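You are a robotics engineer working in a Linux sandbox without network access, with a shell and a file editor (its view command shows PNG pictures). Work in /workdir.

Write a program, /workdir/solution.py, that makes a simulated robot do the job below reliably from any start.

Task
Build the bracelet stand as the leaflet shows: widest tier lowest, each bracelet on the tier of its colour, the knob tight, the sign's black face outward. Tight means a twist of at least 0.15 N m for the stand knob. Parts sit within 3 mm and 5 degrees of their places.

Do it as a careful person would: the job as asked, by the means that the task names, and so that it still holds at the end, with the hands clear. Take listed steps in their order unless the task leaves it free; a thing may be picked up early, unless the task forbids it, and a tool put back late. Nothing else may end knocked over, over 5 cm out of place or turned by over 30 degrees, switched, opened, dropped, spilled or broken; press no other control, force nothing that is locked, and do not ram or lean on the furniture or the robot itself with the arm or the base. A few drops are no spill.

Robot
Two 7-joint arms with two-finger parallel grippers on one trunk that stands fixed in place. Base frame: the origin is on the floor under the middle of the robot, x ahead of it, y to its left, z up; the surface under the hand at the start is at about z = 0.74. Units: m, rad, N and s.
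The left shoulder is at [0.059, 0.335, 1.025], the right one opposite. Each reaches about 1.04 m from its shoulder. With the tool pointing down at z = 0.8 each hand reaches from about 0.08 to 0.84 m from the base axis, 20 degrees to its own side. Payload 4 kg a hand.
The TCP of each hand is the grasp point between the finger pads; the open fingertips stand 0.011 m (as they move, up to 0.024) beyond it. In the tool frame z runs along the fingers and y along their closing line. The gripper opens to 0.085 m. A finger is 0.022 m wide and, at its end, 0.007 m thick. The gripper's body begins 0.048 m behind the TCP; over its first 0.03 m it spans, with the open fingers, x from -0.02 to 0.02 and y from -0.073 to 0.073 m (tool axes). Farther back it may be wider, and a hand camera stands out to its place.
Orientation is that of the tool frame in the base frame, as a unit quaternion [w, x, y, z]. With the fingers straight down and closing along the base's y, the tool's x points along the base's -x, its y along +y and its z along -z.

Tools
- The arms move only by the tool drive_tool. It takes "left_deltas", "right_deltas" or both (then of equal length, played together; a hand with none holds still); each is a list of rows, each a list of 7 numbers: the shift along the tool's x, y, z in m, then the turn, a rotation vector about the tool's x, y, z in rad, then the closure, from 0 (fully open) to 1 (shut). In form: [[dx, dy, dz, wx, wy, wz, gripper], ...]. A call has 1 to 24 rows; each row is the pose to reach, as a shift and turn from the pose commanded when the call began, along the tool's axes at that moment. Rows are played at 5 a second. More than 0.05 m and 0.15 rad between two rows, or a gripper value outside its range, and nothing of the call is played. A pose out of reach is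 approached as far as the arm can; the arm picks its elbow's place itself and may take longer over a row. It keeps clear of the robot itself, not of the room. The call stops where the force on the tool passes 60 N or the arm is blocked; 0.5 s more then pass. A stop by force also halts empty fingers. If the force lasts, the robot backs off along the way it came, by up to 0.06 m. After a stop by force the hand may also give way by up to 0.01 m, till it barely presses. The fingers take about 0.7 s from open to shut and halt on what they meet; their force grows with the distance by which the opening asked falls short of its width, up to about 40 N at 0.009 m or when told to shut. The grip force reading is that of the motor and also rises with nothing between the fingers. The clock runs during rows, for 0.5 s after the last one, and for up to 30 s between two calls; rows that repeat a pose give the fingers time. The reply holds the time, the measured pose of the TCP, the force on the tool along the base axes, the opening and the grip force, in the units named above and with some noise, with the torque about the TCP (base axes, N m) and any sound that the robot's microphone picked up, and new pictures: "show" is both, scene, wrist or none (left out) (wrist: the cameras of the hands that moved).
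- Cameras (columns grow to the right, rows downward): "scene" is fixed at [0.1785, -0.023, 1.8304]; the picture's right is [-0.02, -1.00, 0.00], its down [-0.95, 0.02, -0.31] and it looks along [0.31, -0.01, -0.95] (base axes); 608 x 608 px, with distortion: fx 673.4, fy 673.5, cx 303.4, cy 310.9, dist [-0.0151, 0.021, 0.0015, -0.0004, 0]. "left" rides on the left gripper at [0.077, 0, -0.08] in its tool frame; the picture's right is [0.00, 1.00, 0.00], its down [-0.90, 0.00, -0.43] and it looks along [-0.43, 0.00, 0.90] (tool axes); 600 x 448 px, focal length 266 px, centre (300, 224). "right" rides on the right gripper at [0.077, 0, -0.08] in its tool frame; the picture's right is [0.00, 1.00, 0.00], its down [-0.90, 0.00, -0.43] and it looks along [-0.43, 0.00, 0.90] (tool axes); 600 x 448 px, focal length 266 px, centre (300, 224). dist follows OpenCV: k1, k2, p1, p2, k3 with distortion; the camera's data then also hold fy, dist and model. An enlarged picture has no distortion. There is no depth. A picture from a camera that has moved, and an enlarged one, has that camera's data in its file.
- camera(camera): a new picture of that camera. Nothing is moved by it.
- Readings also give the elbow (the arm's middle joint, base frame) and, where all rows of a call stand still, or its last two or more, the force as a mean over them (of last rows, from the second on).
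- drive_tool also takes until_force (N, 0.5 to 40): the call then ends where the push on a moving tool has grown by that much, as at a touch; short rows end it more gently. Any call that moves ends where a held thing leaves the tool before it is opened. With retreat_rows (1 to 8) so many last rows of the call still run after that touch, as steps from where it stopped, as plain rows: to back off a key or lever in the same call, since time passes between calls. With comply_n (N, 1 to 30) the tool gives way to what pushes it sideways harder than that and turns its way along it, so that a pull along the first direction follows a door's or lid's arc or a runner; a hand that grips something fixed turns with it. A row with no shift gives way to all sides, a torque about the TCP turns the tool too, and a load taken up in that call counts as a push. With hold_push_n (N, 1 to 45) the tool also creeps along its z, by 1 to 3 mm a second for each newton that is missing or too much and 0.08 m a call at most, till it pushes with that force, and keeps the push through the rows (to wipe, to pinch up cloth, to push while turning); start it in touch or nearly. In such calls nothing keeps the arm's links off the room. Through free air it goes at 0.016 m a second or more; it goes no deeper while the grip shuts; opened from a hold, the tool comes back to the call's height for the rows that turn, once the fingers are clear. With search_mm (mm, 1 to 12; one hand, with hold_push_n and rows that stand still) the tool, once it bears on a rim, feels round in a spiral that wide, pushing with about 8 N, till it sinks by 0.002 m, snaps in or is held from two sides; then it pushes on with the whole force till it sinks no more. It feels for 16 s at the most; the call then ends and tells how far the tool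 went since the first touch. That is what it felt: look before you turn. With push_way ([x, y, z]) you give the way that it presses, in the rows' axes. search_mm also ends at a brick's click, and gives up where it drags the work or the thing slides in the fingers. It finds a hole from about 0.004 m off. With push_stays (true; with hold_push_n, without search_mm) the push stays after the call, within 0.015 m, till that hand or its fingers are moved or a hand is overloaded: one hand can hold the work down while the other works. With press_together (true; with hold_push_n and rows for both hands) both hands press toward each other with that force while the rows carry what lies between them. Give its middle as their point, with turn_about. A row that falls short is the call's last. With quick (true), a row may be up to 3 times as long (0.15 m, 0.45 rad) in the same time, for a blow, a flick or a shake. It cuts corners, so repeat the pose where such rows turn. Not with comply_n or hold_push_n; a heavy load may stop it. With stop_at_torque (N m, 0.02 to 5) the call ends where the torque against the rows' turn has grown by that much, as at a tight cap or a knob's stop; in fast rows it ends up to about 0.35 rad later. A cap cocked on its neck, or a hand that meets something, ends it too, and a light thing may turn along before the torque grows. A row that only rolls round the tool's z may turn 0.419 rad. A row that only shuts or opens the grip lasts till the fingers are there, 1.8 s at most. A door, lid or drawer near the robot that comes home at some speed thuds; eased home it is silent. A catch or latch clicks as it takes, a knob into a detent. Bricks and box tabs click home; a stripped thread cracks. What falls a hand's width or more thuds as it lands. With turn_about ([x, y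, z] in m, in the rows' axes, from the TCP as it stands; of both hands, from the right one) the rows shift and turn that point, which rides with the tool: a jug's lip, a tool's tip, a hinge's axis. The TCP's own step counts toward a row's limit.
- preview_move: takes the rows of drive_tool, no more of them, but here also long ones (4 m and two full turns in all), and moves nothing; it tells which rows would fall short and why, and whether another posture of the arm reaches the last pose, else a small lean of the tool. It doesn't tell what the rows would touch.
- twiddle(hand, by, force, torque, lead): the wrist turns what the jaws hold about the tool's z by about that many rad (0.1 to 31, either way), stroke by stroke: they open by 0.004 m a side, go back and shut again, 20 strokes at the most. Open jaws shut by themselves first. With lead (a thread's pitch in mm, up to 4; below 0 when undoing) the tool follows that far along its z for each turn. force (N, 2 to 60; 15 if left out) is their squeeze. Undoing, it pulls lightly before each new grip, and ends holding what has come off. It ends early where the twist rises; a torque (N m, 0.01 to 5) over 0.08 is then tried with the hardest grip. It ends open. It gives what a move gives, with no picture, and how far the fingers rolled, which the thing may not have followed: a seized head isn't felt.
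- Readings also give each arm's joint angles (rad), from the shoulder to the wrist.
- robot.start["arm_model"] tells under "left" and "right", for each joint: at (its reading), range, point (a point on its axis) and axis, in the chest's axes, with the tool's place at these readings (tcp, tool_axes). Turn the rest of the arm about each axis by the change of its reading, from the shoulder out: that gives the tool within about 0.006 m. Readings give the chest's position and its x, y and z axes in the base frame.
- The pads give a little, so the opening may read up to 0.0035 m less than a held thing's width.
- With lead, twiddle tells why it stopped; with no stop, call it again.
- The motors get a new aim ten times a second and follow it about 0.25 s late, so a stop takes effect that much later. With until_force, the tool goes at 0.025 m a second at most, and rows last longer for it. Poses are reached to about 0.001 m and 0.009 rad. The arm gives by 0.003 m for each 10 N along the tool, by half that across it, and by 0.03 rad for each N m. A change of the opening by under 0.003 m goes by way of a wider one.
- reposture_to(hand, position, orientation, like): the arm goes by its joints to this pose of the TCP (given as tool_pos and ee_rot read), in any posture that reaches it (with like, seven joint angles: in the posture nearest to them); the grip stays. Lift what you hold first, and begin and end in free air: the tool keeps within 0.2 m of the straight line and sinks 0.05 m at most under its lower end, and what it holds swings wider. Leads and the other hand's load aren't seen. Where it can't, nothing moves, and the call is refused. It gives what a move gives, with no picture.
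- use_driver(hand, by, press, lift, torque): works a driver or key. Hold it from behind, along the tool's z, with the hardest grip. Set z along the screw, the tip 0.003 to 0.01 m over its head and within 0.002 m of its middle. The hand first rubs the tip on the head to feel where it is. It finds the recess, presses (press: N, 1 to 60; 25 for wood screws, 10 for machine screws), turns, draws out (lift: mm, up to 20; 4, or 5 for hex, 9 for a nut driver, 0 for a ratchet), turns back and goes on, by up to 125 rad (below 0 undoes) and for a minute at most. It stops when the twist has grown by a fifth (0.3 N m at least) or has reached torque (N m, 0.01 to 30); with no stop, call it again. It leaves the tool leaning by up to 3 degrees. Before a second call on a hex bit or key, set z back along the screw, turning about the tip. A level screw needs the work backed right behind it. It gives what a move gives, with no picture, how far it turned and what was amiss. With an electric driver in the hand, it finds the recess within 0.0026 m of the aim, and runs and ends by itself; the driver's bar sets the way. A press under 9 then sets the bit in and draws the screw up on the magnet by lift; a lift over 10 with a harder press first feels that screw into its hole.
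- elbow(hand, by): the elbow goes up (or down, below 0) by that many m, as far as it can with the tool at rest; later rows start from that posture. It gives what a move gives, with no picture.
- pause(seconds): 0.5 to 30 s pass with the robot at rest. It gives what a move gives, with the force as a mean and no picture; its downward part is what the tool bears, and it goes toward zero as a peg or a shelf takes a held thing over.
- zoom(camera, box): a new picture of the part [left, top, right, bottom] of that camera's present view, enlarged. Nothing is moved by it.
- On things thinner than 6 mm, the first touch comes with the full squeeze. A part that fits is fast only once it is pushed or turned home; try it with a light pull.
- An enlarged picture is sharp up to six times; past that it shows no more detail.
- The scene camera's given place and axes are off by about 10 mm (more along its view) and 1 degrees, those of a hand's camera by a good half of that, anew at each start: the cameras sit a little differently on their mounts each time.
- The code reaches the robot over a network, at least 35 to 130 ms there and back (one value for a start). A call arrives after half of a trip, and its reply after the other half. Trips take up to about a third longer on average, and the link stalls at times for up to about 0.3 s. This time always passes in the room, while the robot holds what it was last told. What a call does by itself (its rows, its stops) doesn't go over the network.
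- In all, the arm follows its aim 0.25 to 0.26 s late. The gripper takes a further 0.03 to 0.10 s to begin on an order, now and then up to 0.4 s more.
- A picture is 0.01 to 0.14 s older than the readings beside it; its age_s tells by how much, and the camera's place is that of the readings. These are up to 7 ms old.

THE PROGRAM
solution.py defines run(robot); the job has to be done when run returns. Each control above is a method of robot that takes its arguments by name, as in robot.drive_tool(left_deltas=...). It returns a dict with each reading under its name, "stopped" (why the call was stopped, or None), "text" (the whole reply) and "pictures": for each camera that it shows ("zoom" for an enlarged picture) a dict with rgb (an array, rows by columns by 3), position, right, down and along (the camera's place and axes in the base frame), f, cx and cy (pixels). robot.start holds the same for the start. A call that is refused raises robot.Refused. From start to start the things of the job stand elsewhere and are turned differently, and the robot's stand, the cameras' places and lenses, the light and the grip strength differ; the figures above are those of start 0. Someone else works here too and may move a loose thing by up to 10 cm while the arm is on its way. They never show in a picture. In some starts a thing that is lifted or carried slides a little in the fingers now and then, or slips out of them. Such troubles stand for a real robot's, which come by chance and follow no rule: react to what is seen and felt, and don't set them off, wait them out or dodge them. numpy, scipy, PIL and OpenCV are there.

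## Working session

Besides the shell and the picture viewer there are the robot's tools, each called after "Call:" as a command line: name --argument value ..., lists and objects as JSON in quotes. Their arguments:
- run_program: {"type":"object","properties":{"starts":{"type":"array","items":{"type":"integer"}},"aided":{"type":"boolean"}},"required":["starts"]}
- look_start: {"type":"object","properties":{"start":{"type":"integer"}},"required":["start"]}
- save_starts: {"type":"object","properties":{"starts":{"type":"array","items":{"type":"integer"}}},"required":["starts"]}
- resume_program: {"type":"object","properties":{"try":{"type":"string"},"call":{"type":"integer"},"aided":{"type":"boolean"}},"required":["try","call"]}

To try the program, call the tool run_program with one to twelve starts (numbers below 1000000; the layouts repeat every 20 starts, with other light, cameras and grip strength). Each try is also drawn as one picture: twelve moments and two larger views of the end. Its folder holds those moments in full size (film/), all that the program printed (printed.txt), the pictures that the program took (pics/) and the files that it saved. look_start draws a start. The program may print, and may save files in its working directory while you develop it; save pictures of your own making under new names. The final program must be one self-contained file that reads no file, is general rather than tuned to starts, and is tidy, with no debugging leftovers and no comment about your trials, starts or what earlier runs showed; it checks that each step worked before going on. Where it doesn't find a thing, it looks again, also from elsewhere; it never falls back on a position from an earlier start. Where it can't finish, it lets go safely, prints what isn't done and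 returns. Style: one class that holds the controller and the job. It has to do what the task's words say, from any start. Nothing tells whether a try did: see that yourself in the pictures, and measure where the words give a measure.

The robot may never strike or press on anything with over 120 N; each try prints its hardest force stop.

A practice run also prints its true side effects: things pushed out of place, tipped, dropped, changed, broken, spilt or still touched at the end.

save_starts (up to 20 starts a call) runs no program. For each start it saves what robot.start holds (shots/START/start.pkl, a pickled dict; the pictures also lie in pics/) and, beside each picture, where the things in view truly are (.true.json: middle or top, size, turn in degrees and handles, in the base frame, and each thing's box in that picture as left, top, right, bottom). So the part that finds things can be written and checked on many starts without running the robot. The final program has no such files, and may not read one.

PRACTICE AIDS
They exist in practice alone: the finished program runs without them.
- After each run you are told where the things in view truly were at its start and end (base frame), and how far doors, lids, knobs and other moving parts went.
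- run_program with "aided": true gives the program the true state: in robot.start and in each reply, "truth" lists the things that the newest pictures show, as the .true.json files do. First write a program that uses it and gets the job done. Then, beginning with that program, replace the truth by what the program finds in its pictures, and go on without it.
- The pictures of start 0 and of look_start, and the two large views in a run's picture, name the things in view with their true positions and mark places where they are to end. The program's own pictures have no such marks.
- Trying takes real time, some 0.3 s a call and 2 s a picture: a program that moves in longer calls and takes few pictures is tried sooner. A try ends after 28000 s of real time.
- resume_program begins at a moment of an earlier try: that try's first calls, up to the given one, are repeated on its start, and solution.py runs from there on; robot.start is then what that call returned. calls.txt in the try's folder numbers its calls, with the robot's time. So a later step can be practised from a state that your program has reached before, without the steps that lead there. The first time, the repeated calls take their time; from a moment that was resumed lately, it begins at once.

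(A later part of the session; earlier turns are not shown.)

```bash
cd /workdir && cat src/60_job.py
```

```text
# ---------------------------------------------------------------- the job

TABLE_MIDDLE = np.array([0.52, -0.03])
FOUND = 0.4                               # the least score of a find that counts
ATTEMPTS = 8
HOVER = 0.045
KNOB_RANGE = 0.4                          # from the base; a brass nut that lies farther off is no part of the stand
KNOB_TORQUE, KNOB_PITCH = 0.25, 1.25      # N m, mm
KNOB_START_TURN = 1.5
TIPPED = 8 * DEG                          # the lean from which a part no longer counts as upright
PEG_PLAY = 2.25 * DEG                     # how far a tier turns either way on its peg
SIGN_TILT = 8 * DEG
# Where the knob's hole is felt for, round the middle of the stud.
FEELERS = [np.zeros(3)] + [turn(UP * angle * DEG)[0] * radius * MM for first, radius in ((0, 1.5), (30, 2.8))
                           for angle in first + np.array((0, 180, 60, 240, 120, 300))]
# Yaw and tilt in degrees, distance, and the slopes at which a tier is off the camera's axis.
CALIBRATION_VIEWS = ((0, -25, 0.3, 0.6, 0.1), (0, 0, 0.2, -0.6, -0.25), (60, 20, 0.3, -0.6, -0.25),
                     (120, -25, 0.3, -0.6, 0.1), (120, 20, 0.22, 0.6, -0.4), (180, -25, 0.2, 0, -0.1),
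                     (180, 20, 0.25, -0.6, -0.4))


def freedom(x, y, z, lean=0.0, yaw=0.0):
    """How far a part may be from where it is thought to be, from mm and degrees."""
    return np.array([x * MM, y * MM, z * MM, lean * DEG, lean * DEG, yaw * DEG])


class StandBuilder:
    """The controller of both arms, what is known of the table, and the steps of the job.

    A step that finds something amiss raises RuntimeError, and the part is begun anew.
    """

    def __init__(self, robot):
        self.robot, self.readings = robot, dict(robot.start)
        self.commanded = {hand: self.tool(hand) for hand in HANDS}
        self.opening = dict.fromkeys(HANDS, FULL_OPENING)
        self.mount = {camera: inverse(self.carrier(camera)) @ picture_frame(picture)
                      for camera, picture in robot.start["pictures"].items()}
        self.table_z, self.doubt, self.clutter, self.held = 0.74, 0.04, np.zeros((0, 3)), None
        self.failures, self.chance = dict.fromkeys(HANDS, 0), np.random.default_rng(0)
        self.base, self.holder, self.leaflet = make_base(), make_holder(), make_leaflet()
        self.disc, self.knob, self.sign = make_disc(), make_knob(), make_sign()
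        self.tiers, self.bracelets = ([make(level) for level in range(5)] for make in (make_tier, make_bracelet))
        self.steps = [part for pair in zip(self.tiers, self.bracelets) for part in pair]
        self.steps += [self.disc, self.knob, self.sign]
        self.things = [self.leaflet, self.base, self.holder, self.sign, *self.tiers, self.disc, *self.bracelets, self.knob]

    # ------------------------------------------------------------ moving

    def call(self, control, **arguments):
        try:
            reply = getattr(self.robot, control)(**arguments)
        except self.robot.Refused as refusal:
            raise RuntimeError(f"{control} was refused ({refusal})") from refusal
        self.readings.update(reply)
        return reply

    def tool(self, hand):
        w, x, y, z = self.readings[f"{hand}_ee_rot"]
        return pose(self.readings[f"{hand}_tool_pos"], Rotation.from_quat([x, y, z, w]).as_matrix())

    def width(self, hand):
        return self.readings[f"{hand}_grip_width"]

    def above(self, hand, goal):
        return self.tool(hand)[2, 3] - goal[2, 3]

    def play(self, hand, poses, **options):
        """Drives through these poses; gives why the hand stopped short, or None."""
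        rows = in_rows([self.commanded[hand], *poses])
        closure, pressing = float(1 - self.opening[hand] / FULL_OPENING), "hold_push_n" in options
        if pressing:
            options["push_way"] = (-self.tool(hand)[2, :3]).tolist()
        while rows:
            batch = rows[:ROWS_A_CALL]
            deltas = [[*difference(self.commanded[hand], row).tolist(), closure] for row in batch]
            stopped = self.call("drive_tool", **{f"{hand}_deltas": deltas}, **options)["stopped"]
            off = np.linalg.norm(difference(self.tool(hand), batch[-1]).reshape(2, 3), axis=1)
            self.commanded[hand] = self.tool(hand) if stopped or pressing or any(off > (4.5 * MM, 0.04)) else batch[-1]
            if self.held:
                self.follow(hand)
            if stopped:
                return stopped
            rows = in_rows([self.commanded[hand], *rows[ROWS_A_CALL:]])
        return None

    def follow(self, hand):
        """Keeps up the pose of the held part, as long as the fingers have it."""
        if self.width(hand) < 0.95 * self.held.width - 3.5 * MM:
            self.held.part.pose, self.held = None, None
            raise RuntimeError("it slipped out of the fingers")
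        self.held.part.pose = self.tool(hand) @ self.held.local

    def move(self, hand, *poses):
        """Drives through free air."""
        stopped = self.play(hand, poses)
        if stopped or np.abs(difference(self.tool(hand), poses[-1]) * np.repeat((1, 0.2), 3)).max() > 0.02:
            raise RuntimeError(f"the {hand} hand fell short ({stopped})")

    def rise(self, hand, height):
        self.move(hand, shifted(self.commanded[hand], UP * height))

    def creep(self, hand, goal, force, row):
        """Goes to a pose in short rows, or till it touches; tells whether it touched."""
        start = self.commanded[hand]
        steps = np.linspace(0, difference(start, goal), int(apart(start, goal) / row) + 2)[1:]
        return bool(self.play(hand, [nudged(start, step) for step in steps], until_force=force))

    def lower(self, hand, depth, force, row=4 * MM):
        return self.creep(hand, shifted(self.commanded[hand], -UP * depth), force, row)

    def spin(self, hand, centre, angle, row, **options):
        """Turns the tool about the upright through centre."""
        angles = np.linspace(0, angle, int(abs(angle) / row) + 2)[1:]
        start = shifted(self.commanded[hand], -centre)
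        return self.play(hand, [upright(centre, a) @ start for a in angles], **options)

    def settle(self, hand, goal, tolerance, point=(0, 0, 0)):
        """Takes out what the arm's friction leaves between the tool and its goal, as it shows at a point of the tool."""
        for _ in range(8):
            error, off = difference(self.tool(hand), goal), place(goal - self.tool(hand), point)
            if np.hypot(*off[:2]) < tolerance and abs(off[2]) < 2 * MM and np.linalg.norm(error[3:]) < 0.012:
                break
            self.move(hand, *[nudged(self.commanded[hand], error)] * 2)

    def touch_down(self, hand, start, depth, point):
        """Goes exactly to start, and from there down by depth or till it touches; gives how far it sank."""
        self.move(hand, shifted(self.commanded[hand], UP * max(-self.above(hand, start), 0)), start)
        self.settle(hand, start, 0.4 * MM, point)
        self.lower(hand, depth, 3, 1.2 * MM)
        return -self.above(hand, start)

    def grip(self, hand, opening):
        self.opening[hand] = np.clip(opening, 0, FULL_OPENING)
        self.play(hand, [self.commanded[hand]])

    def heights(self, *without):
        clouds = [place(thing.pose, thing.cloud) for thing in self.things if thing.pose is not None and thing not in without]
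        heights = height_map(np.vstack([TRUNK_CLOUD, self.clutter, *clouds]))
        return widened(heights, self.doubt) if self.doubt else heights

    def travel(self, hand, goal):
        """Goes to a pose over whatever stands in the way."""
        body, carried = hand_cloud(self.opening[hand]), []
        if self.held:
            body, carried = np.vstack([body, place(self.held.local, self.held.part.cloud)]), [self.held.part]
        heights = widened(np.maximum(self.heights(*carried), self.table_z + 0.02), 0.027)
        self.move(hand, *route(hand, self.commanded[hand], goal, body, heights))

    def parked(self, hand):
        return apart(self.commanded[hand], rest_pose(hand)) == 0

    def park(self, hand):
        """Goes up, and from there to the posture in which the scene camera sees past the arm."""
        if not self.parked(hand):
            goal, here = rest_pose(hand), self.commanded[hand]
            high = shifted(here, UP * max(goal[2, 3] - here[2, 3], 0))
            if self.play(hand, [high]):       # a part that has just slipped out stops the first move
                self.play(hand, [high])
            x, y, z, w = Rotation.from_matrix(goal[:3, :3]).as_quat().tolist()
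            self.call("reposture_to", hand=hand, position=goal[:3, 3].tolist(), orientation=[w, x, y, z], like=REST_JOINTS)
            self.commanded[hand], self.opening[hand] = goal, FULL_OPENING

    def stand_back(self):
        """Frees the hands and takes them clear of the table."""
        if self.held:
            part = self.held.part
            self.put_down(self.held.hand, part, resting_poses(part, self.clear_spot(part), np.arange(0, 360, 30) * DEG))
        for hand in HANDS:
            self.park(hand)

    # ------------------------------------------------------------ seeing

    def carrier(self, camera):
        return self.tool(camera) if camera in HANDS else np.eye(4)

    def look(self, camera):
        self.call("pause", seconds=0.5)
        return make_view(self.call("camera", camera=camera)["pictures"][camera], self.carrier(camera) @ self.mount[camera])

    def closer(self, hand, view, part):
        """An enlarged picture of a part, from where the hand has just taken this view."""
        spot, size = place(part.pose, part.cloud.mean(0)), np.array(view.rgb.shape[1::-1])
        radius = (1.25 * np.abs(part.cloud[:, :2]).max() + 0.008) * pixels_per_metre(view, spot)
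        half = size / size[1] * np.clip(radius, size[1] / 12, size[1] / 2)
        middle = np.clip(project(view, spot), half, size - half)
        window = np.round([*(middle - half), *(middle + half)]).astype(int).tolist()
        return self.past(make_view(self.call("zoom", camera=hand, box=window)["pictures"]["zoom"], view.camera), hand, part)

    def past(self, view, hand, target):
        """The view, told of the fingers and the things that may hide the target."""
        near = [thing for thing in self.things if thing.name != target.name and thing.pose is not None
                and apart(thing.pose, target.pose) < 0.3 and thing.pose[2, 3] + thing.cloud[:, 2].max() > target.pose[2, 3] + 0.012]
        return changed(view, covers=[(finger_solids(self.width(hand)), self.tool(hand))]
                       + [(thing.solids, thing.pose) for thing in near])

    def survey(self):
        """Finds the loose things in the scene camera's picture; one that doesn't show keeps its place."""
        top = top_view(self.look("scene"), np.r_[TABLE_MIDDLE, self.table_z + 0.012], 0.66, self.table_z)
        for thing in self.things:
            if not thing.mounted:
                self.find_on_table(top, thing)
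            hide(top, [(shown.solids, shown.pose) for shown in (self.stand() if thing is self.base else [thing])
                       if shown.pose is not None])
        self.clutter = top.points[cv2.erode(top.maps["clutter"] * top.seen, np.ones((3, 3))) > 0.5] + UP * 0.006
        return top.view

    def find_on_table(self, top, thing):
        """Seeks a thing at and near its last place or, if it has none, wherever it may be."""
        if thing is self.sign:
            searches = []
            if thing.pose is None and self.holder.pose is not None:
                thing.pose = self.holder.pose @ SIGN_IN_HOLDER
        elif thing.pose is not None:
            searches = [] if thing is self.holder else [(thing.pose, 0.01), (thing.pose, 0.13, 2)]
        elif thing is self.leaflet:
            searches = [(pose((0.72, 0, self.table_z)), 0.3, 0.5)]
        elif thing is self.knob:
            searches = [] if self.base.pose is None else [(pose(self.base.pose[:3, 3]), KNOB_RANGE, 2)]
        else:
            searches = [(pose((*TABLE_MIDDLE, self.table_z)), 0.6, 0.5)]
        for search in searches:
            score, found = find(top, thing, *search)
            if score >= FOUND:
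                if thing.pose is None or apart(found, thing.pose) > 5 * MM:
                    self.relocate(thing, found)
                break

    def stand(self):
        return [self.base] + [part for part in self.steps if part.mounted]

    def relocate(self, thing, frame):
        """Gives a thing its pose; what is mounted goes along with the base."""
        for part in self.stand()[1:] if thing is self.base else []:
            part.pose = frame @ inverse(thing.pose) @ part.pose
        thing.pose = frame

    def look_around(self, thing):
        """Seeks a thing that the scene camera doesn't show with the hands' cameras, all over the table."""
        for hand in HANDS:
            for x, y in ((0.38, 0.3), (0.62, 0.3), (0.62, 0.04), (0.38, 0.04)):
                if thing.pose is None:
                    self.travel(hand, aimed(np.array([x, y * SIDE[hand], self.table_z]), SIDE[hand] * np.pi / 2, -15 * DEG, 0.42))
                    covers = [(other.solids, other.pose) for other in self.things if other.pose is not None]
                    view = changed(self.look(hand), covers=covers + [(finger_solids(self.width(hand)), self.tool(hand))])
                    self.find_on_table(top_view(view, np.r_[TABLE_MIDDLE, self.table_z + 0.012], 0.66, self.table_z), thing)
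            self.park(hand)
        if thing.pose is None and thing in self.steps:
            thing.pose = self.base.pose @ thing.seat      # the place left to look at: it may have dropped on the stand
        if thing.pose is None:
            raise RuntimeError(f"the {thing.name} is nowhere to be seen")

    def search(self, view, part, free):
        """Fits a part in a hand's view, at its supposed pose or where its colours show near that: (pose, share)."""
        top = top_view(view, part.pose[:3, 3] + UP * 0.01, 0.25, self.table_z)
        starts = (find(top, part, part.pose, 0.115, 2)[1], part.pose)
        return max((fit([view], part, start, free, 6 * MM) for start in starts), key=lambda result: result[1])

    def calibrate(self, hand):
        """Corrects the pose of a hand's camera from views of the tiers; gives those that it measured."""
        self.survey()
        tiers = [tier for tier in self.tiers if tier.pose is not None]
        if not tiers:
            raise RuntimeError("no tier shows")
        sets = np.array([[[aimed(tier.pose[:3, 3], first + SIDE[hand] * yaw * DEG, tilt * DEG, *aim)
                           for yaw, tilt, *aim in CALIBRATION_VIEWS] for first in np.arange(0, 360, 20) * DEG] for tier in tiers])
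        crowd = crowding(self.heights(), hand_cloud(FULL_OPENING))
        best = cheapest(posture(hand, sets).effort.sum(-1), lambda *index: sum(crowd(hand, tool) for tool in sets[index]))
        sightings, felt = [], UP * FELT * MM
< truncated lines 270-387 >
...ng a part the right way up and round."""
        grasps = turning_grasps(part, max(lowest(part.cloud, part.pose), self.table_z))
        rests = resting_poses(part, self.clear_spot(part), yaw_of(self.base.pose) + np.arange(0, 360, 30) * DEG)
        askew = np.array([self.askew(part, rest) for rest in rests])

        def awkwardness(tools):
            return 3 * (1 + tools[..., 2, 2]) + 30 * ramp(lowest(PALM_CLOUD, tools) - self.table_z, 0.02, 0.005)

        hand, grasp, rest = self.easiest(part, hands, grasps, rests, lambda _, puts: (
            awkwardness(part.pose @ grasps[:, None]) + awkwardness(puts) + 2 * askew))
        return hand, grasps[grasp], rests[rest]

    def askew(self, part, frame):
        """How far the sign in this pose faces away from the front of the stand; other parts may face any way."""
        return abs(wrapped(yaw_of(frame) - yaw_of(self.base.pose))) * (part is self.sign)

    def awkward(self, part):
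        """Whether a part has to be turned before one grasp can take it to the stand."""
        return lean_of(part.pose) > TIPPED or self.askew(part, part.pose) > 65 * DEG

    def clear_spot(self, part):
        """A spot on the table near a part, with room all round."""
        room = cv2.distanceTransform(np.uint8(self.heights(part) == 0), cv2.DIST_L2, 5) * MAP_CELL
        spots = np.mgrid[0.3:0.62:0.01, -0.4:0.32:0.01, self.table_z:self.table_z + 1].reshape(3, -1).T
        merit = np.minimum(room[map_cells(spots)], 0.15) - 0.15 * np.linalg.norm(spots - part.pose[:3, 3], axis=1)
        return spots[np.argmax(merit)]

    def fetch(self, part, planner):
        """Measures and grips a part; gives the hand, grasp and place that the planner found best."""
        hand, grasp, _ = planner(part, HANDS)
        if lean_of(part.pose) < TIPPED:
            self.measure(hand, part, part.pose @ grasp)
        _, grasp, target = planner(part, [hand])
        self.pick(hand, part, grasp)
        return hand, grasp, target

    def pick(self, hand, part, grasp):
        """Grips a measured part, after a look at whether it is still there."""
        goal, width = part.pose @ grasp, width_of(part, grasp)
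        self.opening[hand] = room_for(width)
        self.travel(hand, shifted(goal, UP * HOVER))
        found, share = fit([self.past(self.look(hand), hand, part)], part, part.pose, freedom(5, 5, 0.3), 3 * MM)
        if lean_of(part.pose) < TIPPED and (share < 0.25 or apart(found, part.pose) > 3.5 * MM):
            raise RuntimeError("it has been moved")
        near = shifted(goal, UP * 0.022)
        self.move(hand, near)
        self.settle(hand, near, np.clip((self.opening[hand] - width) / 8, 0.6 * MM, 1.5 * MM))
        if self.lower(hand, self.above(hand, goal), 8) and self.above(hand, goal) > 2 * MM:
            raise RuntimeError("the fingers met something on their way down")
        self.grip(hand, width - 16 * MM)
        if abs(self.width(hand) - width + 1.2 * MM) > (7 if part.kind == "bracelet" else 3) * MM:
            self.let_go(hand, part)
            raise RuntimeError("the fingers didn't close on it")
        local = inverse(self.tool(hand)) @ part.pose
        local[1, 3] = 0
        self.held = Record(hand=hand, part=part, local=local, width=self.width(hand))

    def let_go(self, hand, part):
        self.held = None
        self.grip(hand, room_for(self.width(hand)))
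        self.rise(hand, HOVER + part.entry / 2)

    def put_down(self, hand, part, rests):
        """Puts the held part on the table, in the one of these poses that suits the arm best."""
        goals = rests @ inverse(self.held.local)
        crowd = crowding(self.heights(part), hand_cloud(room_for(self.held.width)))
        goal = goals[cheapest(posture(hand, goals).effort, lambda i: crowd(hand, goals[i]))]
        self.lower(hand, -0.025, 20)
        self.travel(hand, shifted(goal, UP * 0.025))
        self.lower(hand, 0.035, 4, 2.5 * MM)
        part.pose = shifted(part.pose, UP * (self.table_z - lowest(part.cloud, part.pose) + lowest(part.cloud, np.eye(4))))
        self.let_go(hand, part)

    # ------------------------------------------------------------ setting a part in its place

    def placing(self, seat):
        """The tool pose that has the held part on this seat."""
        return self.base.pose @ seat @ inverse(self.held.local)

    def set_down(self, hand, part, goal):
        """From over its goal, lowers a held tier, disc or bracelet; tells whether it got there."""
        near = shifted(goal, UP * (6 * MM if part.kind == "bracelet" else part.entry + 3.5 * MM))
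        if not self.lower(hand, self.commanded[hand][2, 3] - near[2, 3], 5):
            self.settle(hand, near, 0.8 * MM)
            self.lower(hand, self.above(hand, goal) + 6 * MM, 5, 2.5 * MM)
        if part.kind == "bracelet":
            return self.above(hand, goal) < 5 * MM
        return self.above(hand, goal) < 3 * MM or self.work_in(hand, part, goal)

    def work_in(self, hand, part, goal):
        """Presses on a part that has stopped on its peg or stud, and turns it to and fro till it sinks."""
        for angle in (7, -14, 7):
            self.spin(hand, part.pose[:3, 3], angle * DEG, DEG, hold_push_n=12, stop_at_torque=0.15)
            if self.above(hand, goal) < part.entry - 4 * MM:
                break
        else:
            self.play(hand, [self.commanded[hand]] * 3, hold_push_n=10, search_mm=4)
        self.lower(hand, part.entry + 5 * MM, 5, 2.5 * MM)
        return self.above(hand, goal) < 3 * MM

    def untwist(self, hand, centre, count):
        """Turns so many tiers from the clockwise end of their play to its middle, the lowest first."""
        for stroke in range(count):
            plays = (2 * (count - stroke) - 1) * (-1) ** stroke
            self.spin(hand, centre, plays * PEG_PLAY, 1.5 * DEG, stop_at_torque=0.12)

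    def align(self, hand, tier):
        """Feels for the end of the stack's play, so as to leave this tier and those under it square with the base."""
        count = self.tiers.index(tier) + 1
        self.spin(hand, tier.pose[:3, 3], -(2 * count + 1) * PEG_PLAY, 0.7 * DEG, stop_at_torque=0.1)
        self.untwist(hand, tier.pose[:3, 3], count)

    def start_thread(self, hand, goal):
        """Feels for where the knob sinks deeper than with its rim on the stud, and gives it a first turn there."""
        over, hole = shifted(goal, UP * (self.knob.entry + 3.5 * MM)), self.held.local[:3, 3]
        on_rim = self.touch_down(hand, shifted(over, over[:3, 1] * 5.5 * MM), 0.012, hole)
        if not any(self.touch_down(hand, shifted(over, off), 0.012, hole) > on_rim + 1.7 * MM for off in FEELERS):
            return False
        self.held = None
        self.spin(hand, self.knob.pose[:3, 3], -KNOB_START_TURN, 0.115, hold_push_n=6)
        self.lower(hand, 4 * MM, 3, 2 * MM)
        return True

    def square_up(self, hand):
        """Stands the sign on the base in front of the slot and grips it anew, so that it is level at a known height."""
        spot = pose(np.array([SLOT_X - 10, 0, BASE_TOP]) * MM)
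        held, goal = self.held, self.placing(spot)
        self.move(hand, shifted(goal, UP * 0.035))
        self.lower(hand, 0.045, 3, 2 * MM)
        self.held = None
        self.grip(hand, 11 * MM)
        self.move(hand, shifted(self.commanded[hand], -UP * self.above(hand, goal)))
        self.grip(hand, 0)
        standing = self.tool(hand) @ held.local
        level = upright((*standing[:2, 3], (self.base.pose @ spot)[2, 3]), yaw_of(standing))
        self.held = changed(held, local=inverse(self.tool(hand)) @ level)

    def slot_in(self, hand, goal, depth):
        """Dips the sign's near corner into a slot, draws it to the slot's end, and levels the sign as it goes down."""
        home = goal @ self.held.local
        outward = home[:3, 1] * np.sign((goal - home)[:3, 3] @ home[:3, 1])
        corner = home[:3, 3] + outward * SIGN_LENGTH * MM / 2
        tilted = pose(corner, turn(np.cross(UP, outward) * SIGN_TILT)) @ shifted(goal, -corner)
        starts = [shifted(tilted, UP * (depth + 4 * MM) + (across * home[:3, 0] - inward * outward) * MM)
                  for inward in (7, 16) for across in (0, 0.5, -0.5, 1, -1, 1.5, -1.5)]
        if not any(self.touch_down(hand, start, 9 * MM, place(inverse(goal), corner)) > 6.5 * MM for start in starts):
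            return False
        self.creep(hand, shifted(self.commanded[hand], outward * 0.021), 4, 0.6 * MM)
        off = (self.tool(hand) - tilted)[:3, 3] * (1, 1, 0) + outward * 0.8 * MM
        self.creep(hand, shifted(goal, off - UP * 2 * MM), 5, 1.2 * MM)
        return self.above(hand, goal) < 2 * MM

    def insert(self, hand, part, seat):
        """Brings the held part to its seat, measuring both just before; the knob only onto its thread."""
        for _ in range(4):
            self.lower(hand, -0.025, 20)
            self.travel(hand, vantage(part, self.placing(seat)))
            view = self.look(hand)
            if part is self.sign:
                self.measure_stand(hand, view, part)
                self.square_up(hand)
                self.measure_stand(hand, self.look(hand), part)
                self.rise(hand, 6 * MM)
                done = self.slot_in(hand, self.placing(seat), part.entry)
            else:
                self.measure_held(hand, view)
                self.measure_stand(hand, view, part)
                goal = self.placing(seat)
                self.move(hand, shifted(goal, UP * (part.entry + 0.018)))
                done = self.start_thread(hand, goal) if part is self.knob else self.set_down(hand, part, goal)
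            if done:
                return
            self.rise(hand, part.entry)
        raise RuntimeError("it won't go into its place")

    def tighten(self, hand):
        """Screws the knob down and takes out the twist that this leaves between the tiers; tells whether it is tight."""
        self.held, self.knob.pose = None, self.base.pose @ self.knob.seat
        self.grip(hand, self.knob.width + 12 * MM)
        pads = self.knob.pose[:3, 3] + UP * 17 * MM
        self.settle(hand, grasp_at(pads, attitude(tool_yaw(self.tool(hand))), self.knob.width), 0.8 * MM)
        for _ in range(5):
            stopped = self.call("twiddle", hand=hand, by=31, lead=KNOB_PITCH, torque=KNOB_TORQUE)["stopped"]
            self.commanded[hand] = self.tool(hand)
            if stopped:
                break
        if "twist" not in (stopped or ""):
            return False
        self.grip(hand, self.knob.width - 6 * MM)
        self.untwist(hand, self.tool(hand)[:3, 3], len(self.tiers))
        return True

    def inspect(self, hand, part, seat, grasp):
        """Measures a part that has been let go; gives how far it is off its seat, as a share of what is allowed."""
        if part is self.sign:
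            part.pose = self.base.pose @ seat
        if part.kind in ("bracelet", "sign"):
            self.travel(hand, self.viewpoint(hand, part, part.pose @ grasp))
        elif part is not self.knob:
            self.travel(hand, vantage(part, part.pose @ grasp))
        view = self.look(hand)
        if part is self.sign:
            self.measure_stand(hand, view, part)
            part.pose = self.base.pose @ seat
        view = self.past(view, hand, part) if part.kind in ("tier", "disc") else self.closer(hand, view, part)
        free = {"sign": (0.5, 1, 6, 3), "knob": (1.5, 1.5, 5), "bracelet": (5, 5, 1, 1)}.get(part.kind, (5, 5, 5, 3))
        found, share = fit([view], part, part.pose, freedom(*free), 5 * MM)
        if share < part.least_share:
            raise RuntimeError("it doesn't show in its place")
        angle = knot_turn(view, part, found, 30 * DEG) if part.kind == "bracelet" else None
        part.pose = found @ upright((0, 0, 0), angle or 0)
        off = difference(self.base.pose @ seat, part.pose)
        return max(np.hypot(*off[:2]) / (3 * MM), abs(off[2]) / (3.5 * MM), 0 if angle is None else abs(off[5]) / (5 * DEG))

    def correct(self, hand, bracelet, seat, grasp):
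        """Sets a bracelet that lies a little off its seat right."""
        self.pick(hand, bracelet, grasp)
        self.move(hand, shifted(self.tool(hand), UP * 8 * MM), shifted(self.placing(seat), UP * 8 * MM))
        self.set_down(hand, bracelet, self.placing(seat))
        self.let_go(hand, bracelet)

    def handle(self, part):
        """Takes a part to its place, and checks that it sits there."""
        for _ in range(3):
            if self.awkward(part):
                hand, _, rest = self.fetch(part, self.plan_turning)
                self.put_down(hand, part, rest[None])
                self.park(hand)
        hand, grasp, seat = self.fetch(part, self.plan)
        if part is not self.knob or apart(part.pose, self.base.pose @ seat) > part.entry:
            self.insert(hand, part, seat)
        if part.kind == "tier":
            self.align(hand, part)
        loose = part is self.knob and not self.tighten(hand)
        self.let_go(hand, part)
        off = self.inspect(hand, part, seat, grasp)
        for _ in range(3):
            if part.kind == "bracelet" and off > 0.7:
                self.correct(hand, part, seat, grasp)
                off = self.inspect(hand, part, seat, grasp)
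        if loose or off > 1:
            raise RuntimeError("it isn't tight" if loose else "it sits off its place")
        part.mounted = True
        self.base.dots = masked(self.base.dots, place(seat, part.dots.points))

    def mount_part(self, part):
        self.survey()
        for thing in (self.leaflet, self.base, self.holder, part):
            if thing.pose is None:
                self.look_around(thing)
        try:
            self.handle(part)
        except RuntimeError:
            for hand in HANDS:
                self.failures[hand] += not self.parked(hand)
            if sum(self.failures.values()) % 3 == 0:
                self.forget(self.things if part is self.steps[0] else [part])
            raise
        self.failures = dict.fromkeys(HANDS, 0)

    def retried(self, name, step, *arguments):
        for _ in range(ATTEMPTS):
            try:
                self.stand_back()
                return step(*arguments)
            except RuntimeError as trouble:
                print(f"{name}: {trouble}")
        raise RuntimeError(f"gave up on the {name}")

    def prepare(self):
        self.calibrate_scene([tier for hand in HANDS for tier in self.retried(f"{hand} camera", self.calibrate, hand)])

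    def build(self):
        try:
            self.prepare()
            for part in self.steps:
                self.retried(part.name, self.mount_part, part)
            print("The stand is built.")
        except RuntimeError as trouble:
            print(f"Stopped: {trouble}. Not done:", ", ".join(part.name for part in self.steps if not part.mounted))
        with suppress(RuntimeError):
            self.stand_back()


def run(robot):
    StandBuilder(robot).build()
```

```bash
cd /workdir && sed -n 266,392p src/60_job.py
```

```text
                           for yaw, tilt, *aim in CALIBRATION_VIEWS] for first in np.arange(0, 360, 20) * DEG] for tier in tiers])
        crowd = crowding(self.heights(), hand_cloud(FULL_OPENING))
        best = cheapest(posture(hand, sets).effort.sum(-1), lambda *index: sum(crowd(hand, tool) for tool in sets[index]))
        sightings, felt = [], UP * FELT * MM
        for tool in sets[best]:
            self.travel(hand, tool)
            wide = self.look(hand)
            for index, tier in enumerate(tiers):
                if not in_picture(wide, project(wide, tier.pose[:3, 3]), 0) or apart(wide.camera, tier.pose) > 0.42:
                    continue
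                found, share = self.search(self.past(wide, hand, tier), tier, freedom(20, 20, 10))
                if share > 0.7:
                    sightings.append((wide, index, project(wide, found[:3, 3] + felt)))
                    tier.pose = pose((*found[:2, 3], self.table_z))
        self.park(hand)
        if len(sightings) < 6:
            raise RuntimeError("it saw too few tiers")
        spots = np.array([(*tier.pose[:2, 3], self.table_z) + felt for tier in tiers])
        step, spots, errors = adjust_camera(sightings, spots, (0.05, 2 * MM if hand == HANDS[0] else 0.3 * MM), (4 * MM, 0.6 * DEG))
        if errors.max() > 3:
            raise RuntimeError("its views of the tiers disagree")
        self.mount[hand] = nudged(self.mount[hand], step)
        self.table_z = spots[0, 2] - felt[2]
        return [(tiers[index], spots[index]) for index in {index for _, index, _ in sightings}]

    def calibrate_scene(self, measured):
        """Corrects the scene camera's pose by tiers whose felts' middles are known."""
        self.forget(self.things)
        view = self.survey()
        sightings = [(view, index, project(view, tier.pose[:3, 3] + UP * FELT * MM))
                     for index, (tier, _) in enumerate(measured) if tier.pose is not None]
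        step = adjust_camera(sightings, np.array([spot for _, spot in measured]), (MM, 0.1 * MM), (0.015, DEG))[0]
        self.mount["scene"], self.doubt = nudged(self.mount["scene"], step), 0
        self.forget(self.things)

    def forget(self, things):
        """Has these things sought anew all over the table; the sign is found by its holder."""
        for thing in things + [self.holder] * (self.sign in things):
            thing.pose = None

    def viewpoint(self, hand, part, grasp):
        """A tool pose near this grasp with a clear view of the part; other ones come up after failures."""
        tools, costs = viewpoints(part)
        arm = posture(hand, tools)
        costs += arm.effort + 0.2 * np.abs(arm.roll - posture(hand, grasp).roll)
        costs += self.failures[hand] * self.chance.random(len(costs))
        sight = CAMERA_PLACE + np.outer(np.arange(0, 0.13, 0.005), CAMERA_AXIS)
        crowd = crowding(self.heights(), np.vstack([hand_cloud(self.opening[hand]), sight]))
        return tools[cheapest(costs, lambda i: crowd(hand, tools[i]))]

    def measure(self, hand, part, grasp):
        """Looks at a part from near its grasp, and takes its pose from that."""
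        self.travel(hand, self.viewpoint(hand, part, grasp))
        wide = self.look(hand)
        free = freedom(10, 10, 0.3, 0, 6 * (part is self.sign))
        rough, _ = self.search(self.past(wide, hand, part), part, free)
        view = self.closer(hand, wide, changed(part, pose=rough))
        found, share = fit([view], part, rough, free, 4 * MM)
        angle = {"tier": label_turn, "bracelet": knot_turn}.get(part.kind, lambda *_: 0)(view, part, found)
        if share < part.least_share or angle is None:
            raise RuntimeError("it can't be measured where it was seen")
        part.pose = found @ upright((0, 0, 0), angle)

    def measure_stand(self, hand, view, part):
        """Takes the stand's pose from its base, and from the topmost part that this one goes on."""
        guide = [self.base, *(other for other in (*self.tiers, self.disc) if other.mounted and part is not self.sign)][-1]
        base_view = self.past(view, hand, self.base)
        starts = [nudged(self.base.pose, np.r_[x, y, 0, 0, 0, 0] * MM) for x, y in ((0, 0), (8, 8), (8, -8), (-8, 8), (-8, -8))]
        frame, share = max((fit([base_view], self.base, start, freedom(6, 6, 0.5, 0, 4), 6 * MM) for start in starts),
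                           key=lambda result: result[1] - 5 * apart(result[0], self.base.pose))
        if guide is not self.base:
            start = (frame if share > self.base.least_share else self.base.pose) @ guide.seat
            found, share = fit([self.past(view, hand, guide)], guide, start, freedom(6, 6, 0.3), 4 * MM)
            frame = found @ inverse(guide.seat)
        if share < guide.least_share:
            raise RuntimeError("the stand isn't where it was")
        self.relocate(self.base, frame)

    def measure_held(self, hand, view):
        """Takes the pose of the held part in the hand from the picture; of the knob it shows too little for more than a check."""
        part, tool = self.held.part, self.tool(hand)
        view = changed(view, covers=[(finger_solids(self.width(hand)), tool)])
        found, share = fit([view], part, part.pose, np.array([6 * MM, MM, 4 * MM, 0.3 * DEG, 4 * DEG, 0]), 5 * MM, tool)
        if share < part.least_share or (part is self.knob and apart(found, part.pose) > 3 * MM):
            raise RuntimeError("it doesn't sit in the fingers as it should")
        if part is not self.knob:
            part.pose, self.held.local = found, inverse(tool) @ found

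    # ------------------------------------------------------------ taking a part

    def easiest(self, part, hands, grasps, places, cost_for):
        """The hand and the indices of the grasp and the place with which a part is moved most easily.

        cost_for(hand, tools) gives what else the tool poses cost that put it down, by grasp and place.
        """
        takes, puts, costs = part.pose @ grasps, places[None] @ grasps[:, None], []
        for hand in hands:
            take, lift, put = (posture(hand, tools) for tools in (takes[:, None], shifted(takes[:, None], UP * 0.1), puts))
            rolls = np.abs(take.roll - put.roll) + np.abs(take.roll - posture(hand, self.commanded[hand]).roll)
            costs.append(np.maximum(take.effort, lift.effort) + put.effort + 0.1 * rolls + self.failures[hand] + cost_for(hand, puts))
        body, heights = hand_cloud(room_for(width_of(part, grasps[0]))), self.heights(part)
        crowd_take, crowd_put = (crowding(heights, body, frame[2, 3] + part.floor - 2 * MM if lean_of(frame) < TIPPED
                                          else lowest(part.cloud, frame) + 3 * MM) for frame in (part.pose, places[0]))
        side, *indices = cheapest(np.array(costs), lambda i, j, k: crowd_take(hands[i], takes[j]) + crowd_put(hands[i], puts[j, k]))
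        return hands[side], *indices

    def plan(self, part, hands):
        """The best hand, grasp (in the part's frame) and seat (in the base's) for taking a part to the stand."""
        grasps, grasp_costs = grasps_of(part)
        angles = np.arange(0, 360, 15)
        seats = np.array(turned(part.seat, angles))
        seat_costs = np.where(angles % (360 / part.repeats) == 0, 0, 8 if part.kind == "bracelet" else np.inf)

        def cost_for(hand, puts):
            threading = np.maximum(KNOB_START_TURN - posture(hand, puts).roll - 2.5, 0) * (part is self.knob)
            return posture(hand, vantage(part, puts)).effort + 3 * threading + grasp_costs[:, None] + seat_costs

        hand, grasp, seat = self.easiest(part, hands, grasps, self.base.pose @ seats, cost_for)
        return hand, grasps[grasp], seats[seat]

    def plan_turning(self, part, hands):
        """The best hand, grasp and pose on the table for setting a part the right way up and round."""
        grasps = turning_grasps(part, max(lowest(part.cloud, part.pose), self.table_z))
        rests = resting_poses(part, self.clear_spot(part), yaw_of(self.base.pose) + np.arange(0, 360, 30) * DEG)
        askew = np.array([self.askew(part, rest) for rest in rests])

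        def awkwardness(tools):
```

```bash
cd /workdir && cat src/90_dev.py && cat exp/drops.py && cat tools/build.sh tools/ed.py tools/cases.py
```

```text
# ================================================================ development hooks
import pickle, time, functools, os, traceback
DEV = Record(truth={}, calls=0, log=[], fits=[], builder=None, depth=0, pic=0)
TN = lambda p: {'base': 'stand base', 'knob': 'stand knob', 'sign': 'size sign', 'sign holder': 'size sign', 'leaflet': 'bracelet stand leaflet'}.get(p.name, p.name.replace(' bracelet', ' sample bracelet'))
def truepose(p):
    t = DEV.truth.get(TN(p))
    if t is None: return None
    y = np.radians(t['yaw']); c = np.array([*t['centre'][:2], t['foot_top_z'][0]])
    if p.kind in ('base', 'sign', 'holder', 'leaflet'): y += np.pi / 2
    T = upright(c, y)
    off = {'base': (0.019, 0, 0), 'bracelet': (-0.0022, 0, 0.002), 'leaflet': (-0.0965, 0, 0), 'holder': (0, 0, -0.004)}.get(p.kind, (0, 0, 0))
    return T @ pose(off)
def r1(v, k=1): return '[' + ' '.join('%.*f' % (k, x) for x in np.ravel(v)) + ']'
def err(p, frame):
    T = truepose(p)
    if T is None or frame is None: return ''
    return 'err%s yaw%+.1f tilt %.0f/%s' % (r1((frame - T)[:3, 3] * 1e3), np.degrees(wrapped(yaw_of(frame) - yaw_of(T), 2 * np.pi / p.repeats)), np.degrees(lean_of(frame)), DEV.truth[TN(p)]['tilt'])
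def say(*a):
    with open('dev.txt', 'a') as f: print('%4d %6.1f' % (DEV.calls, DEV.builder.readings.get('clock', 0)), *a, file=f)
def take_truth(r):
    t = r.get('truth') or []
    for x in (t if isinstance(t, list) else t.get('things', [])): DEV.truth[x['name']] = x
_call = StandBuilder.call
def call(self, control, **a):
    t0 = time.time()
    try: r = _call(self, control, **a)
    except RuntimeError as e: say('REFUSED', e); raise
    DEV.calls += 1; take_truth(r)
    if r.get('pictures'): DEV.pic = DEV.calls
    DEV.log.append(dict(n=DEV.calls, control=control, args=a, real=time.time() - t0, reply={k: v for k, v in r.items() if k != 'pictures'}))
    more = extra(r)
    if control not in ('camera', 'zoom') and more and not ('changed by as much' in more and '|' not in more): say('  ', control, 'says:', more[:300])
    return r
StandBuilder.call = call
_make_view = make_view
def make_view(*a, **k):
    v = _make_view(*a, **k); v.n = DEV.pic; return v
_fit = fit
def fit(views, part, start, free, reach, pivot=None):
    found, share = _fit(views, part, start, free, reach, pivot); view = views[0]
    say('   fit', part.name, 'pic', view.n, 'share %.2f' % share, 'moved', r1((found - start)[:3, 3] * 1e3), err(part, found))
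    DEV.fits.append(dict(n=view.n, part=part.name, view={k: v for k, v in vars(view).items() if k not in ('rgb', 'channels')}, start=start, free=free, reach=reach, pivot=pivot, found=found, share=share, truth=truepose(part), t=DEV.truth.get(TN(part))))
    return found, share
_adjust = adjust_camera
def adjust_camera(sightings, spots, loose, spread):
    step, moved, errors = _adjust(sightings, spots, loose, spread)
    say('   adjust', r1(step[:3] * 1e3, 2), r1(np.degrees(step[3:]), 2), 'z %.4f' % moved[0, 2], 'px', r1(errors, 2))
    return step, moved, errors
def traced(name, after=None):
    inner = getattr(StandBuilder, name)
    def outer(self, *a, **k):
        try: r = inner(self, *a, **k)
        except RuntimeError as e:
            if not getattr(e, 'said', 0): say('!!', name, e); e.said = 1
            raise
        if after: say(name, after(self, r, *a))
        return r
    setattr(StandBuilder, name, outer)
def state(s, h): return '%s %s w%.1f F%s' % (h, r1(s.tool(h)[:3, 3] * 1e3), s.width(h) * 1e3, r1(s.readings[h + '_force']))
def surveyed(s, r):
    bad = [(t.name, None if t.pose is None else int(apart(t.pose, truepose(t)) * 1e3)) for t in s.things if t.pose is None or (truepose(t) is not None and t.kind != 'leaflet' and apart(t.pose, truepose(t)) > 0.006)]
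    return 'off: %s clutter %d' % (bad, len(s.clutter))
traced('survey', surveyed)
traced('plan', lambda s, r, p, hands: '%s: %s yaw %.0f lean %.0f seat %.0f' % (p.name, r[0], np.degrees(tool_yaw(p.pose @ r[1])), 180 - np.degrees(lean_of(r[1])), np.degrees(yaw_of(r[2]))))
traced('plan_turning', lambda s, r, p, hands: '%s: %s yaw %.0f lean %.0f -> yaw %.0f lean %.0f at %s' % (p.name, r[0], np.degrees(tool_yaw(p.pose @ r[1])), 180 - np.degrees(lean_of(p.pose @ r[1])), np.degrees(tool_yaw(r[2] @ r[1])), 180 - np.degrees(lean_of(r[2] @ r[1])), r1(r[2][:3, 3] * 1e3, 0)))
traced('align', lambda s, r, h, p: ' '.join('%.0f' % np.degrees(wrapped(yaw_of(truepose(t)) - yaw_of(truepose(s.base)), np.pi / 2)) for t in s.tiers[:s.tiers.index(p) + 1]) if DEV.truth else '')
traced('measure', lambda s, r, h, p, g: p.name + ' ' + err(p, p.pose))
traced('settle', lambda s, r, h, g, tol, pt=(0, 0, 0): 'left %s %.2f deg' % (r1(place(s.tool(h) - g, pt) * 1e3), np.degrees(np.linalg.norm(difference(s.tool(h), g)[3:]))))
traced('touch_down', lambda s, r, h, g, d, pt: 'sank %.1f off %s' % (r * 1e3, r1(place(s.tool(h) - g, pt)[:2] * 1e3)))
traced('slot_in', lambda s, r, h, g, d: '%s off %s' % (r, r1((s.tool(h) - g)[:3, 3] * 1e3)))
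traced('creep', lambda s, r, h, *a: '%s %s' % (r, state(s, h)))
traced('grip', lambda s, r, h, o: state(s, h) + ' gf %.0f' % s.readings[h + '_gripper_force'])
traced('measure_held', lambda s, r, h, v: 'local %s lean %.1f' % (r1(s.held.local[:3, 3] * 1e3), np.degrees(lean_of(s.held.part.pose))))
for name in ('set_down', 'work_in'): traced(name, lambda s, r, h, p, g: '%s off %s' % (r, r1((s.tool(h) - g)[:3, 3] * 1e3)))
traced('start_thread', lambda s, r, h, g: '%s off %s' % (r, r1((s.tool(h) - g)[:3, 3] * 1e3)))
def inspected(s, r, h, p, seat, g):
    T, B = truepose(p), truepose(s.base); o = difference(s.base.pose @ seat, p.pose)
    seen = '== %s %s %.2f seen %s %s' % (p.name, r < 0.7, r, r1(o[:3] * 1e3), r1(np.degrees(o[3:])))
    if T is None or B is None: return seen
    d = inverse(B @ seat) @ T
    return '%s TRUE off seat %s yaw %.0f tilt %s; base %s' % (seen, r1(d[:3, 3] * 1e3), np.degrees(wrapped(yaw_of(d), 2 * np.pi / p.repeats)), DEV.truth[TN(p)]['tilt'], r1(B[:2, 3] * 1e3, 0))
traced('inspect', inspected)
for name in ('play', 'insert', 'tighten', 'look_around', 'measure_stand', 'move', 'pick', 'calibrate', 'mount_part', 'travel', 'put_down', 'handle', 'fetch'): traced(name)
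_mount = StandBuilder.mount_part
def mount_part(self, part):
    if part.mounted: return
    pickle.dump(dict(calls=DEV.calls, vars={k: v for k, v in vars(self).items() if k != 'robot'}, start=self.robot.start), open('state_%d.pkl' % DEV.calls, 'wb')) if DEV_STATES else None
    say('==== begin', part.name, 'cpu %.0f real %.0f' % (time.process_time(), time.time() - DEV.t0))
    return _mount(self, part)
StandBuilder.mount_part = mount_part
class Proxy:
    def __init__(s, robot, start): s._r, s.start = robot, start
    def __getattr__(s, k): return getattr(s._r, k)
def restore(robot, path):
    S = pickle.load(open(path, 'rb')); b = StandBuilder(Proxy(robot, S['start'])); V = S['vars']
    for k in ('commanded', 'opening', 'mount', 'table_z', 'doubt', 'clutter', 'readings'): setattr(b, k, V[k])
    old = {t.name: t for t in V['things']}
    for t in b.things:
        if t.name in old: t.pose, t.mounted = old[t.name].pose, old[t.name].mounted
    for t in b.steps:
        if t.mounted: b.base.dots = masked(b.base.dots, place(t.seat, t.dots.points))
    DEV.calls = S['calls']; b.prepare = lambda: None
    return b
def truth_now(b, *parts):
    b.call('camera', camera='scene')
    say('   truth', *['%s %s yaw %s tilt %s;' % (p.name, DEV.truth[TN(p)]['centre'], DEV.truth[TN(p)]['yaw'], DEV.truth[TN(p)]['tilt']) for p in parts])
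def extra(r): return ' | '.join(l for l in r['text'].split('\n') if not l.startswith(('left_', 'right_', 'chest', 'clock', 'left joints', 'right joints')))
def run(robot):
    global ATTEMPTS
    DEV.t0 = time.time(); b = DEV.builder = restore(robot, DEV_RESUME) if DEV_RESUME else StandBuilder(robot); take_truth(robot.start)
    ATTEMPTS = DEV_ATTEMPTS or ATTEMPTS
    try: experiment(b)
    except Exception: traceback.print_exc()
    finally:
        say('end cpu %.0f real %.0f' % (time.process_time(), time.time() - DEV.t0))
        pickle.dump(dict(log=DEV.log, fits=DEV.fits), open('log.pkl', 'wb'))
def experiment(b): b.build()
DEV_ATTEMPTS, DEV_STATES, DEV_RESUME = 5, True, None
def side_view(b,hand,spot,eyes):
    opts=[(aimed(spot,yaw,tilt*DEG,d),rank*0.7+c) for yaw in np.arange(0,360,15)*DEG for rank,tilt in enumerate((15,3,-10)) for d,c in ((0.21,0),(0.3,1.5))]
    tools,costs=(np.array(c) for c in zip(*opts))
    arm=posture(hand,tools); costs=costs+arm.effort+0.2*np.abs(arm.roll-posture(hand,b.commanded[hand]).roll)
    rays=tools[:,:3,:3]@CAMERA_AXIS
    for e in eyes: costs+=4*ramp(rays@e,0.55,1)
    sight=CAMERA_PLACE+np.outer(np.arange(0,0.15,0.005),CAMERA_AXIS)
    crowd=crowding(b.heights(),np.vstack([hand_cloud(FULL_OPENING),sight]))
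    return tools[cheapest(costs,lambda i:crowd(hand,tools[i]))]
def bare(v): return dict(n=v.n,view={k:x for k,x in vars(v).items() if k not in('rgb','channels','n')})
def experiment(b):
    b.prepare(); b.survey(); rng=np.random.default_rng(int(abs(b.base.pose[0,3]*1e4+b.base.pose[1,3]*1e3))); cases=[]
    k=rng.permutation(5)
    for part in (b.knob,b.sign,b.tiers[k[0]],b.bracelets[k[1]],b.disc,b.tiers[k[2]],b.tiers[k[3]]):
        try:
            b.stand_back(); before=b.survey(); say('==== drop',part.name)
            hand,grasp,seat=b.fetch(part,b.plan)
            b.lower(hand,-0.025,20); here=part.pose[:3,3].copy()
            others=[t for t in b.things if t.pose is not None and t is not part and t.kind not in('leaflet',) and t.pose[0,3]<0.66 and apart(t.pose,part.pose)<0.3]
            if part.kind in('knob','sign') or not others:
                spot=here+(b.base.pose[:3,3]-here)*rng.uniform(0,0.6); spot[2]=b.table_z+rng.uniform(0.07,0.2)
            else:
                o=others[rng.integers(len(others))]; a=rng.uniform(0,6.28)
                spot=o.pose[:3,3]+np.array([np.cos(a),np.sin(a),0])*(rng.uniform(0.02,0.08)+0.03*(o is b.base)); spot[2]=b.table_z+rng.uniform(0.08,0.2)
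            b.travel(hand,shifted(b.commanded[hand],spot-here))
            b.held=None; b.opening[hand]=min(b.width(hand)+0.012,FULL_OPENING); part.pose=None
            b.play(hand,[shifted(b.commanded[hand],rng.normal(0,0.008,3)*i) for i in (1,2,3)])
            b.park(hand); fell=part; b.things.remove(part)
            after=b.survey(); t=DEV.truth[TN(part)]; c=np.array(t['centre'])
            say('#### fell',part.name,'from',r1(spot*1e3,0),'at',t['centre'],'tilt',t['tilt'],'yaw',t['yaw'],t['foot_top_z'])
            case=dict(part=part.name,spot=spot,before=bare(before),after=bare(after),table_z=b.table_z,poses={t.name:t.pose for t in b.things},views=[],zooms=[])
            hand='left' if c[1]>0 else 'right'; eyes=[]
            if c[2]>0.7:
                part.pose=pose(c-part.cloud.mean(0))
                for _ in range(3):
                    b.travel(hand,side_view(b,hand,c+rng.normal(0,0.004,3),eyes)); v=b.look(hand); eyes.append(v.camera[:3,2])
                    case['views'].append(bare(changed(v,covers=[(finger_solids(b.width(hand)),b.tool(hand))]))); case['zooms'].append(bare(b.closer(hand,v,part)))
                case['truth']=dict(DEV.truth); cases.append(case); pickle.dump(cases,open('cases.pkl','wb'))
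            b.things.append(part)
            if t['tilt']>5 or t['foot_top_z'][0]>0.745: part.mounted=True
        except RuntimeError as e: say('!! exp',e)
        if part not in b.things: b.things.append(part)
    b.stand_back()
#!/bin/bash
# build.sh [dev]
cd /workdir
python3 - "$1" "$2" <<'P'
import sys,glob
files=sorted(glob.glob('src/[1-7]*.py'))
text='\n\n\n'.join(open(f).read().strip('\n') for f in files)+'\n'
if sys.argv[1]=='dev': text+=open('src/90_dev.py').read()
if sys.argv[2]: text+=open(sys.argv[2]).read()
compile(text,'solution.py','exec'); open('solution.py','w').write(text); print(len(text.split('\n')),'lines')
P
def sub(f,a,b):
    f='/workdir/src/'+{'G':'10_geometry','S':'20_shapes','T':'30_parts','V':'40_vision','P':'50_plan','J':'60_job','D':'90_dev'}[f]+'.py'
    s=open(f).read(); assert s.count(a)==1,(f,a,s.count(a)); open(f,'w').write(s.replace(a,b))
exec(open('/workdir/tools/dev.py').read())
def cases(run='020'):
    out=[]
    for d in sorted(glob.glob(f'/workdir/runs/{run}_*')):
        if not os.path.exists(d+'/cases.pkl'): continue
        D=load(os.path.basename(d))
        for c in pickle.load(open(d+'/cases.pkl','rb')):
            c['run']=d[-3:]; c['files']=D['files']; c['t']=c['truth'][TN(PARTS[c['part']])]; c['kind']=PARTS[c['part']].kind; out.append(c)
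    return out
def vw(c,b): return view_of(dict(file=c['files'][b['n']],view=b['view']))
def title(c): return '%s %s t%d'%(c['run'],c['part'],c['t']['tilt'])
```

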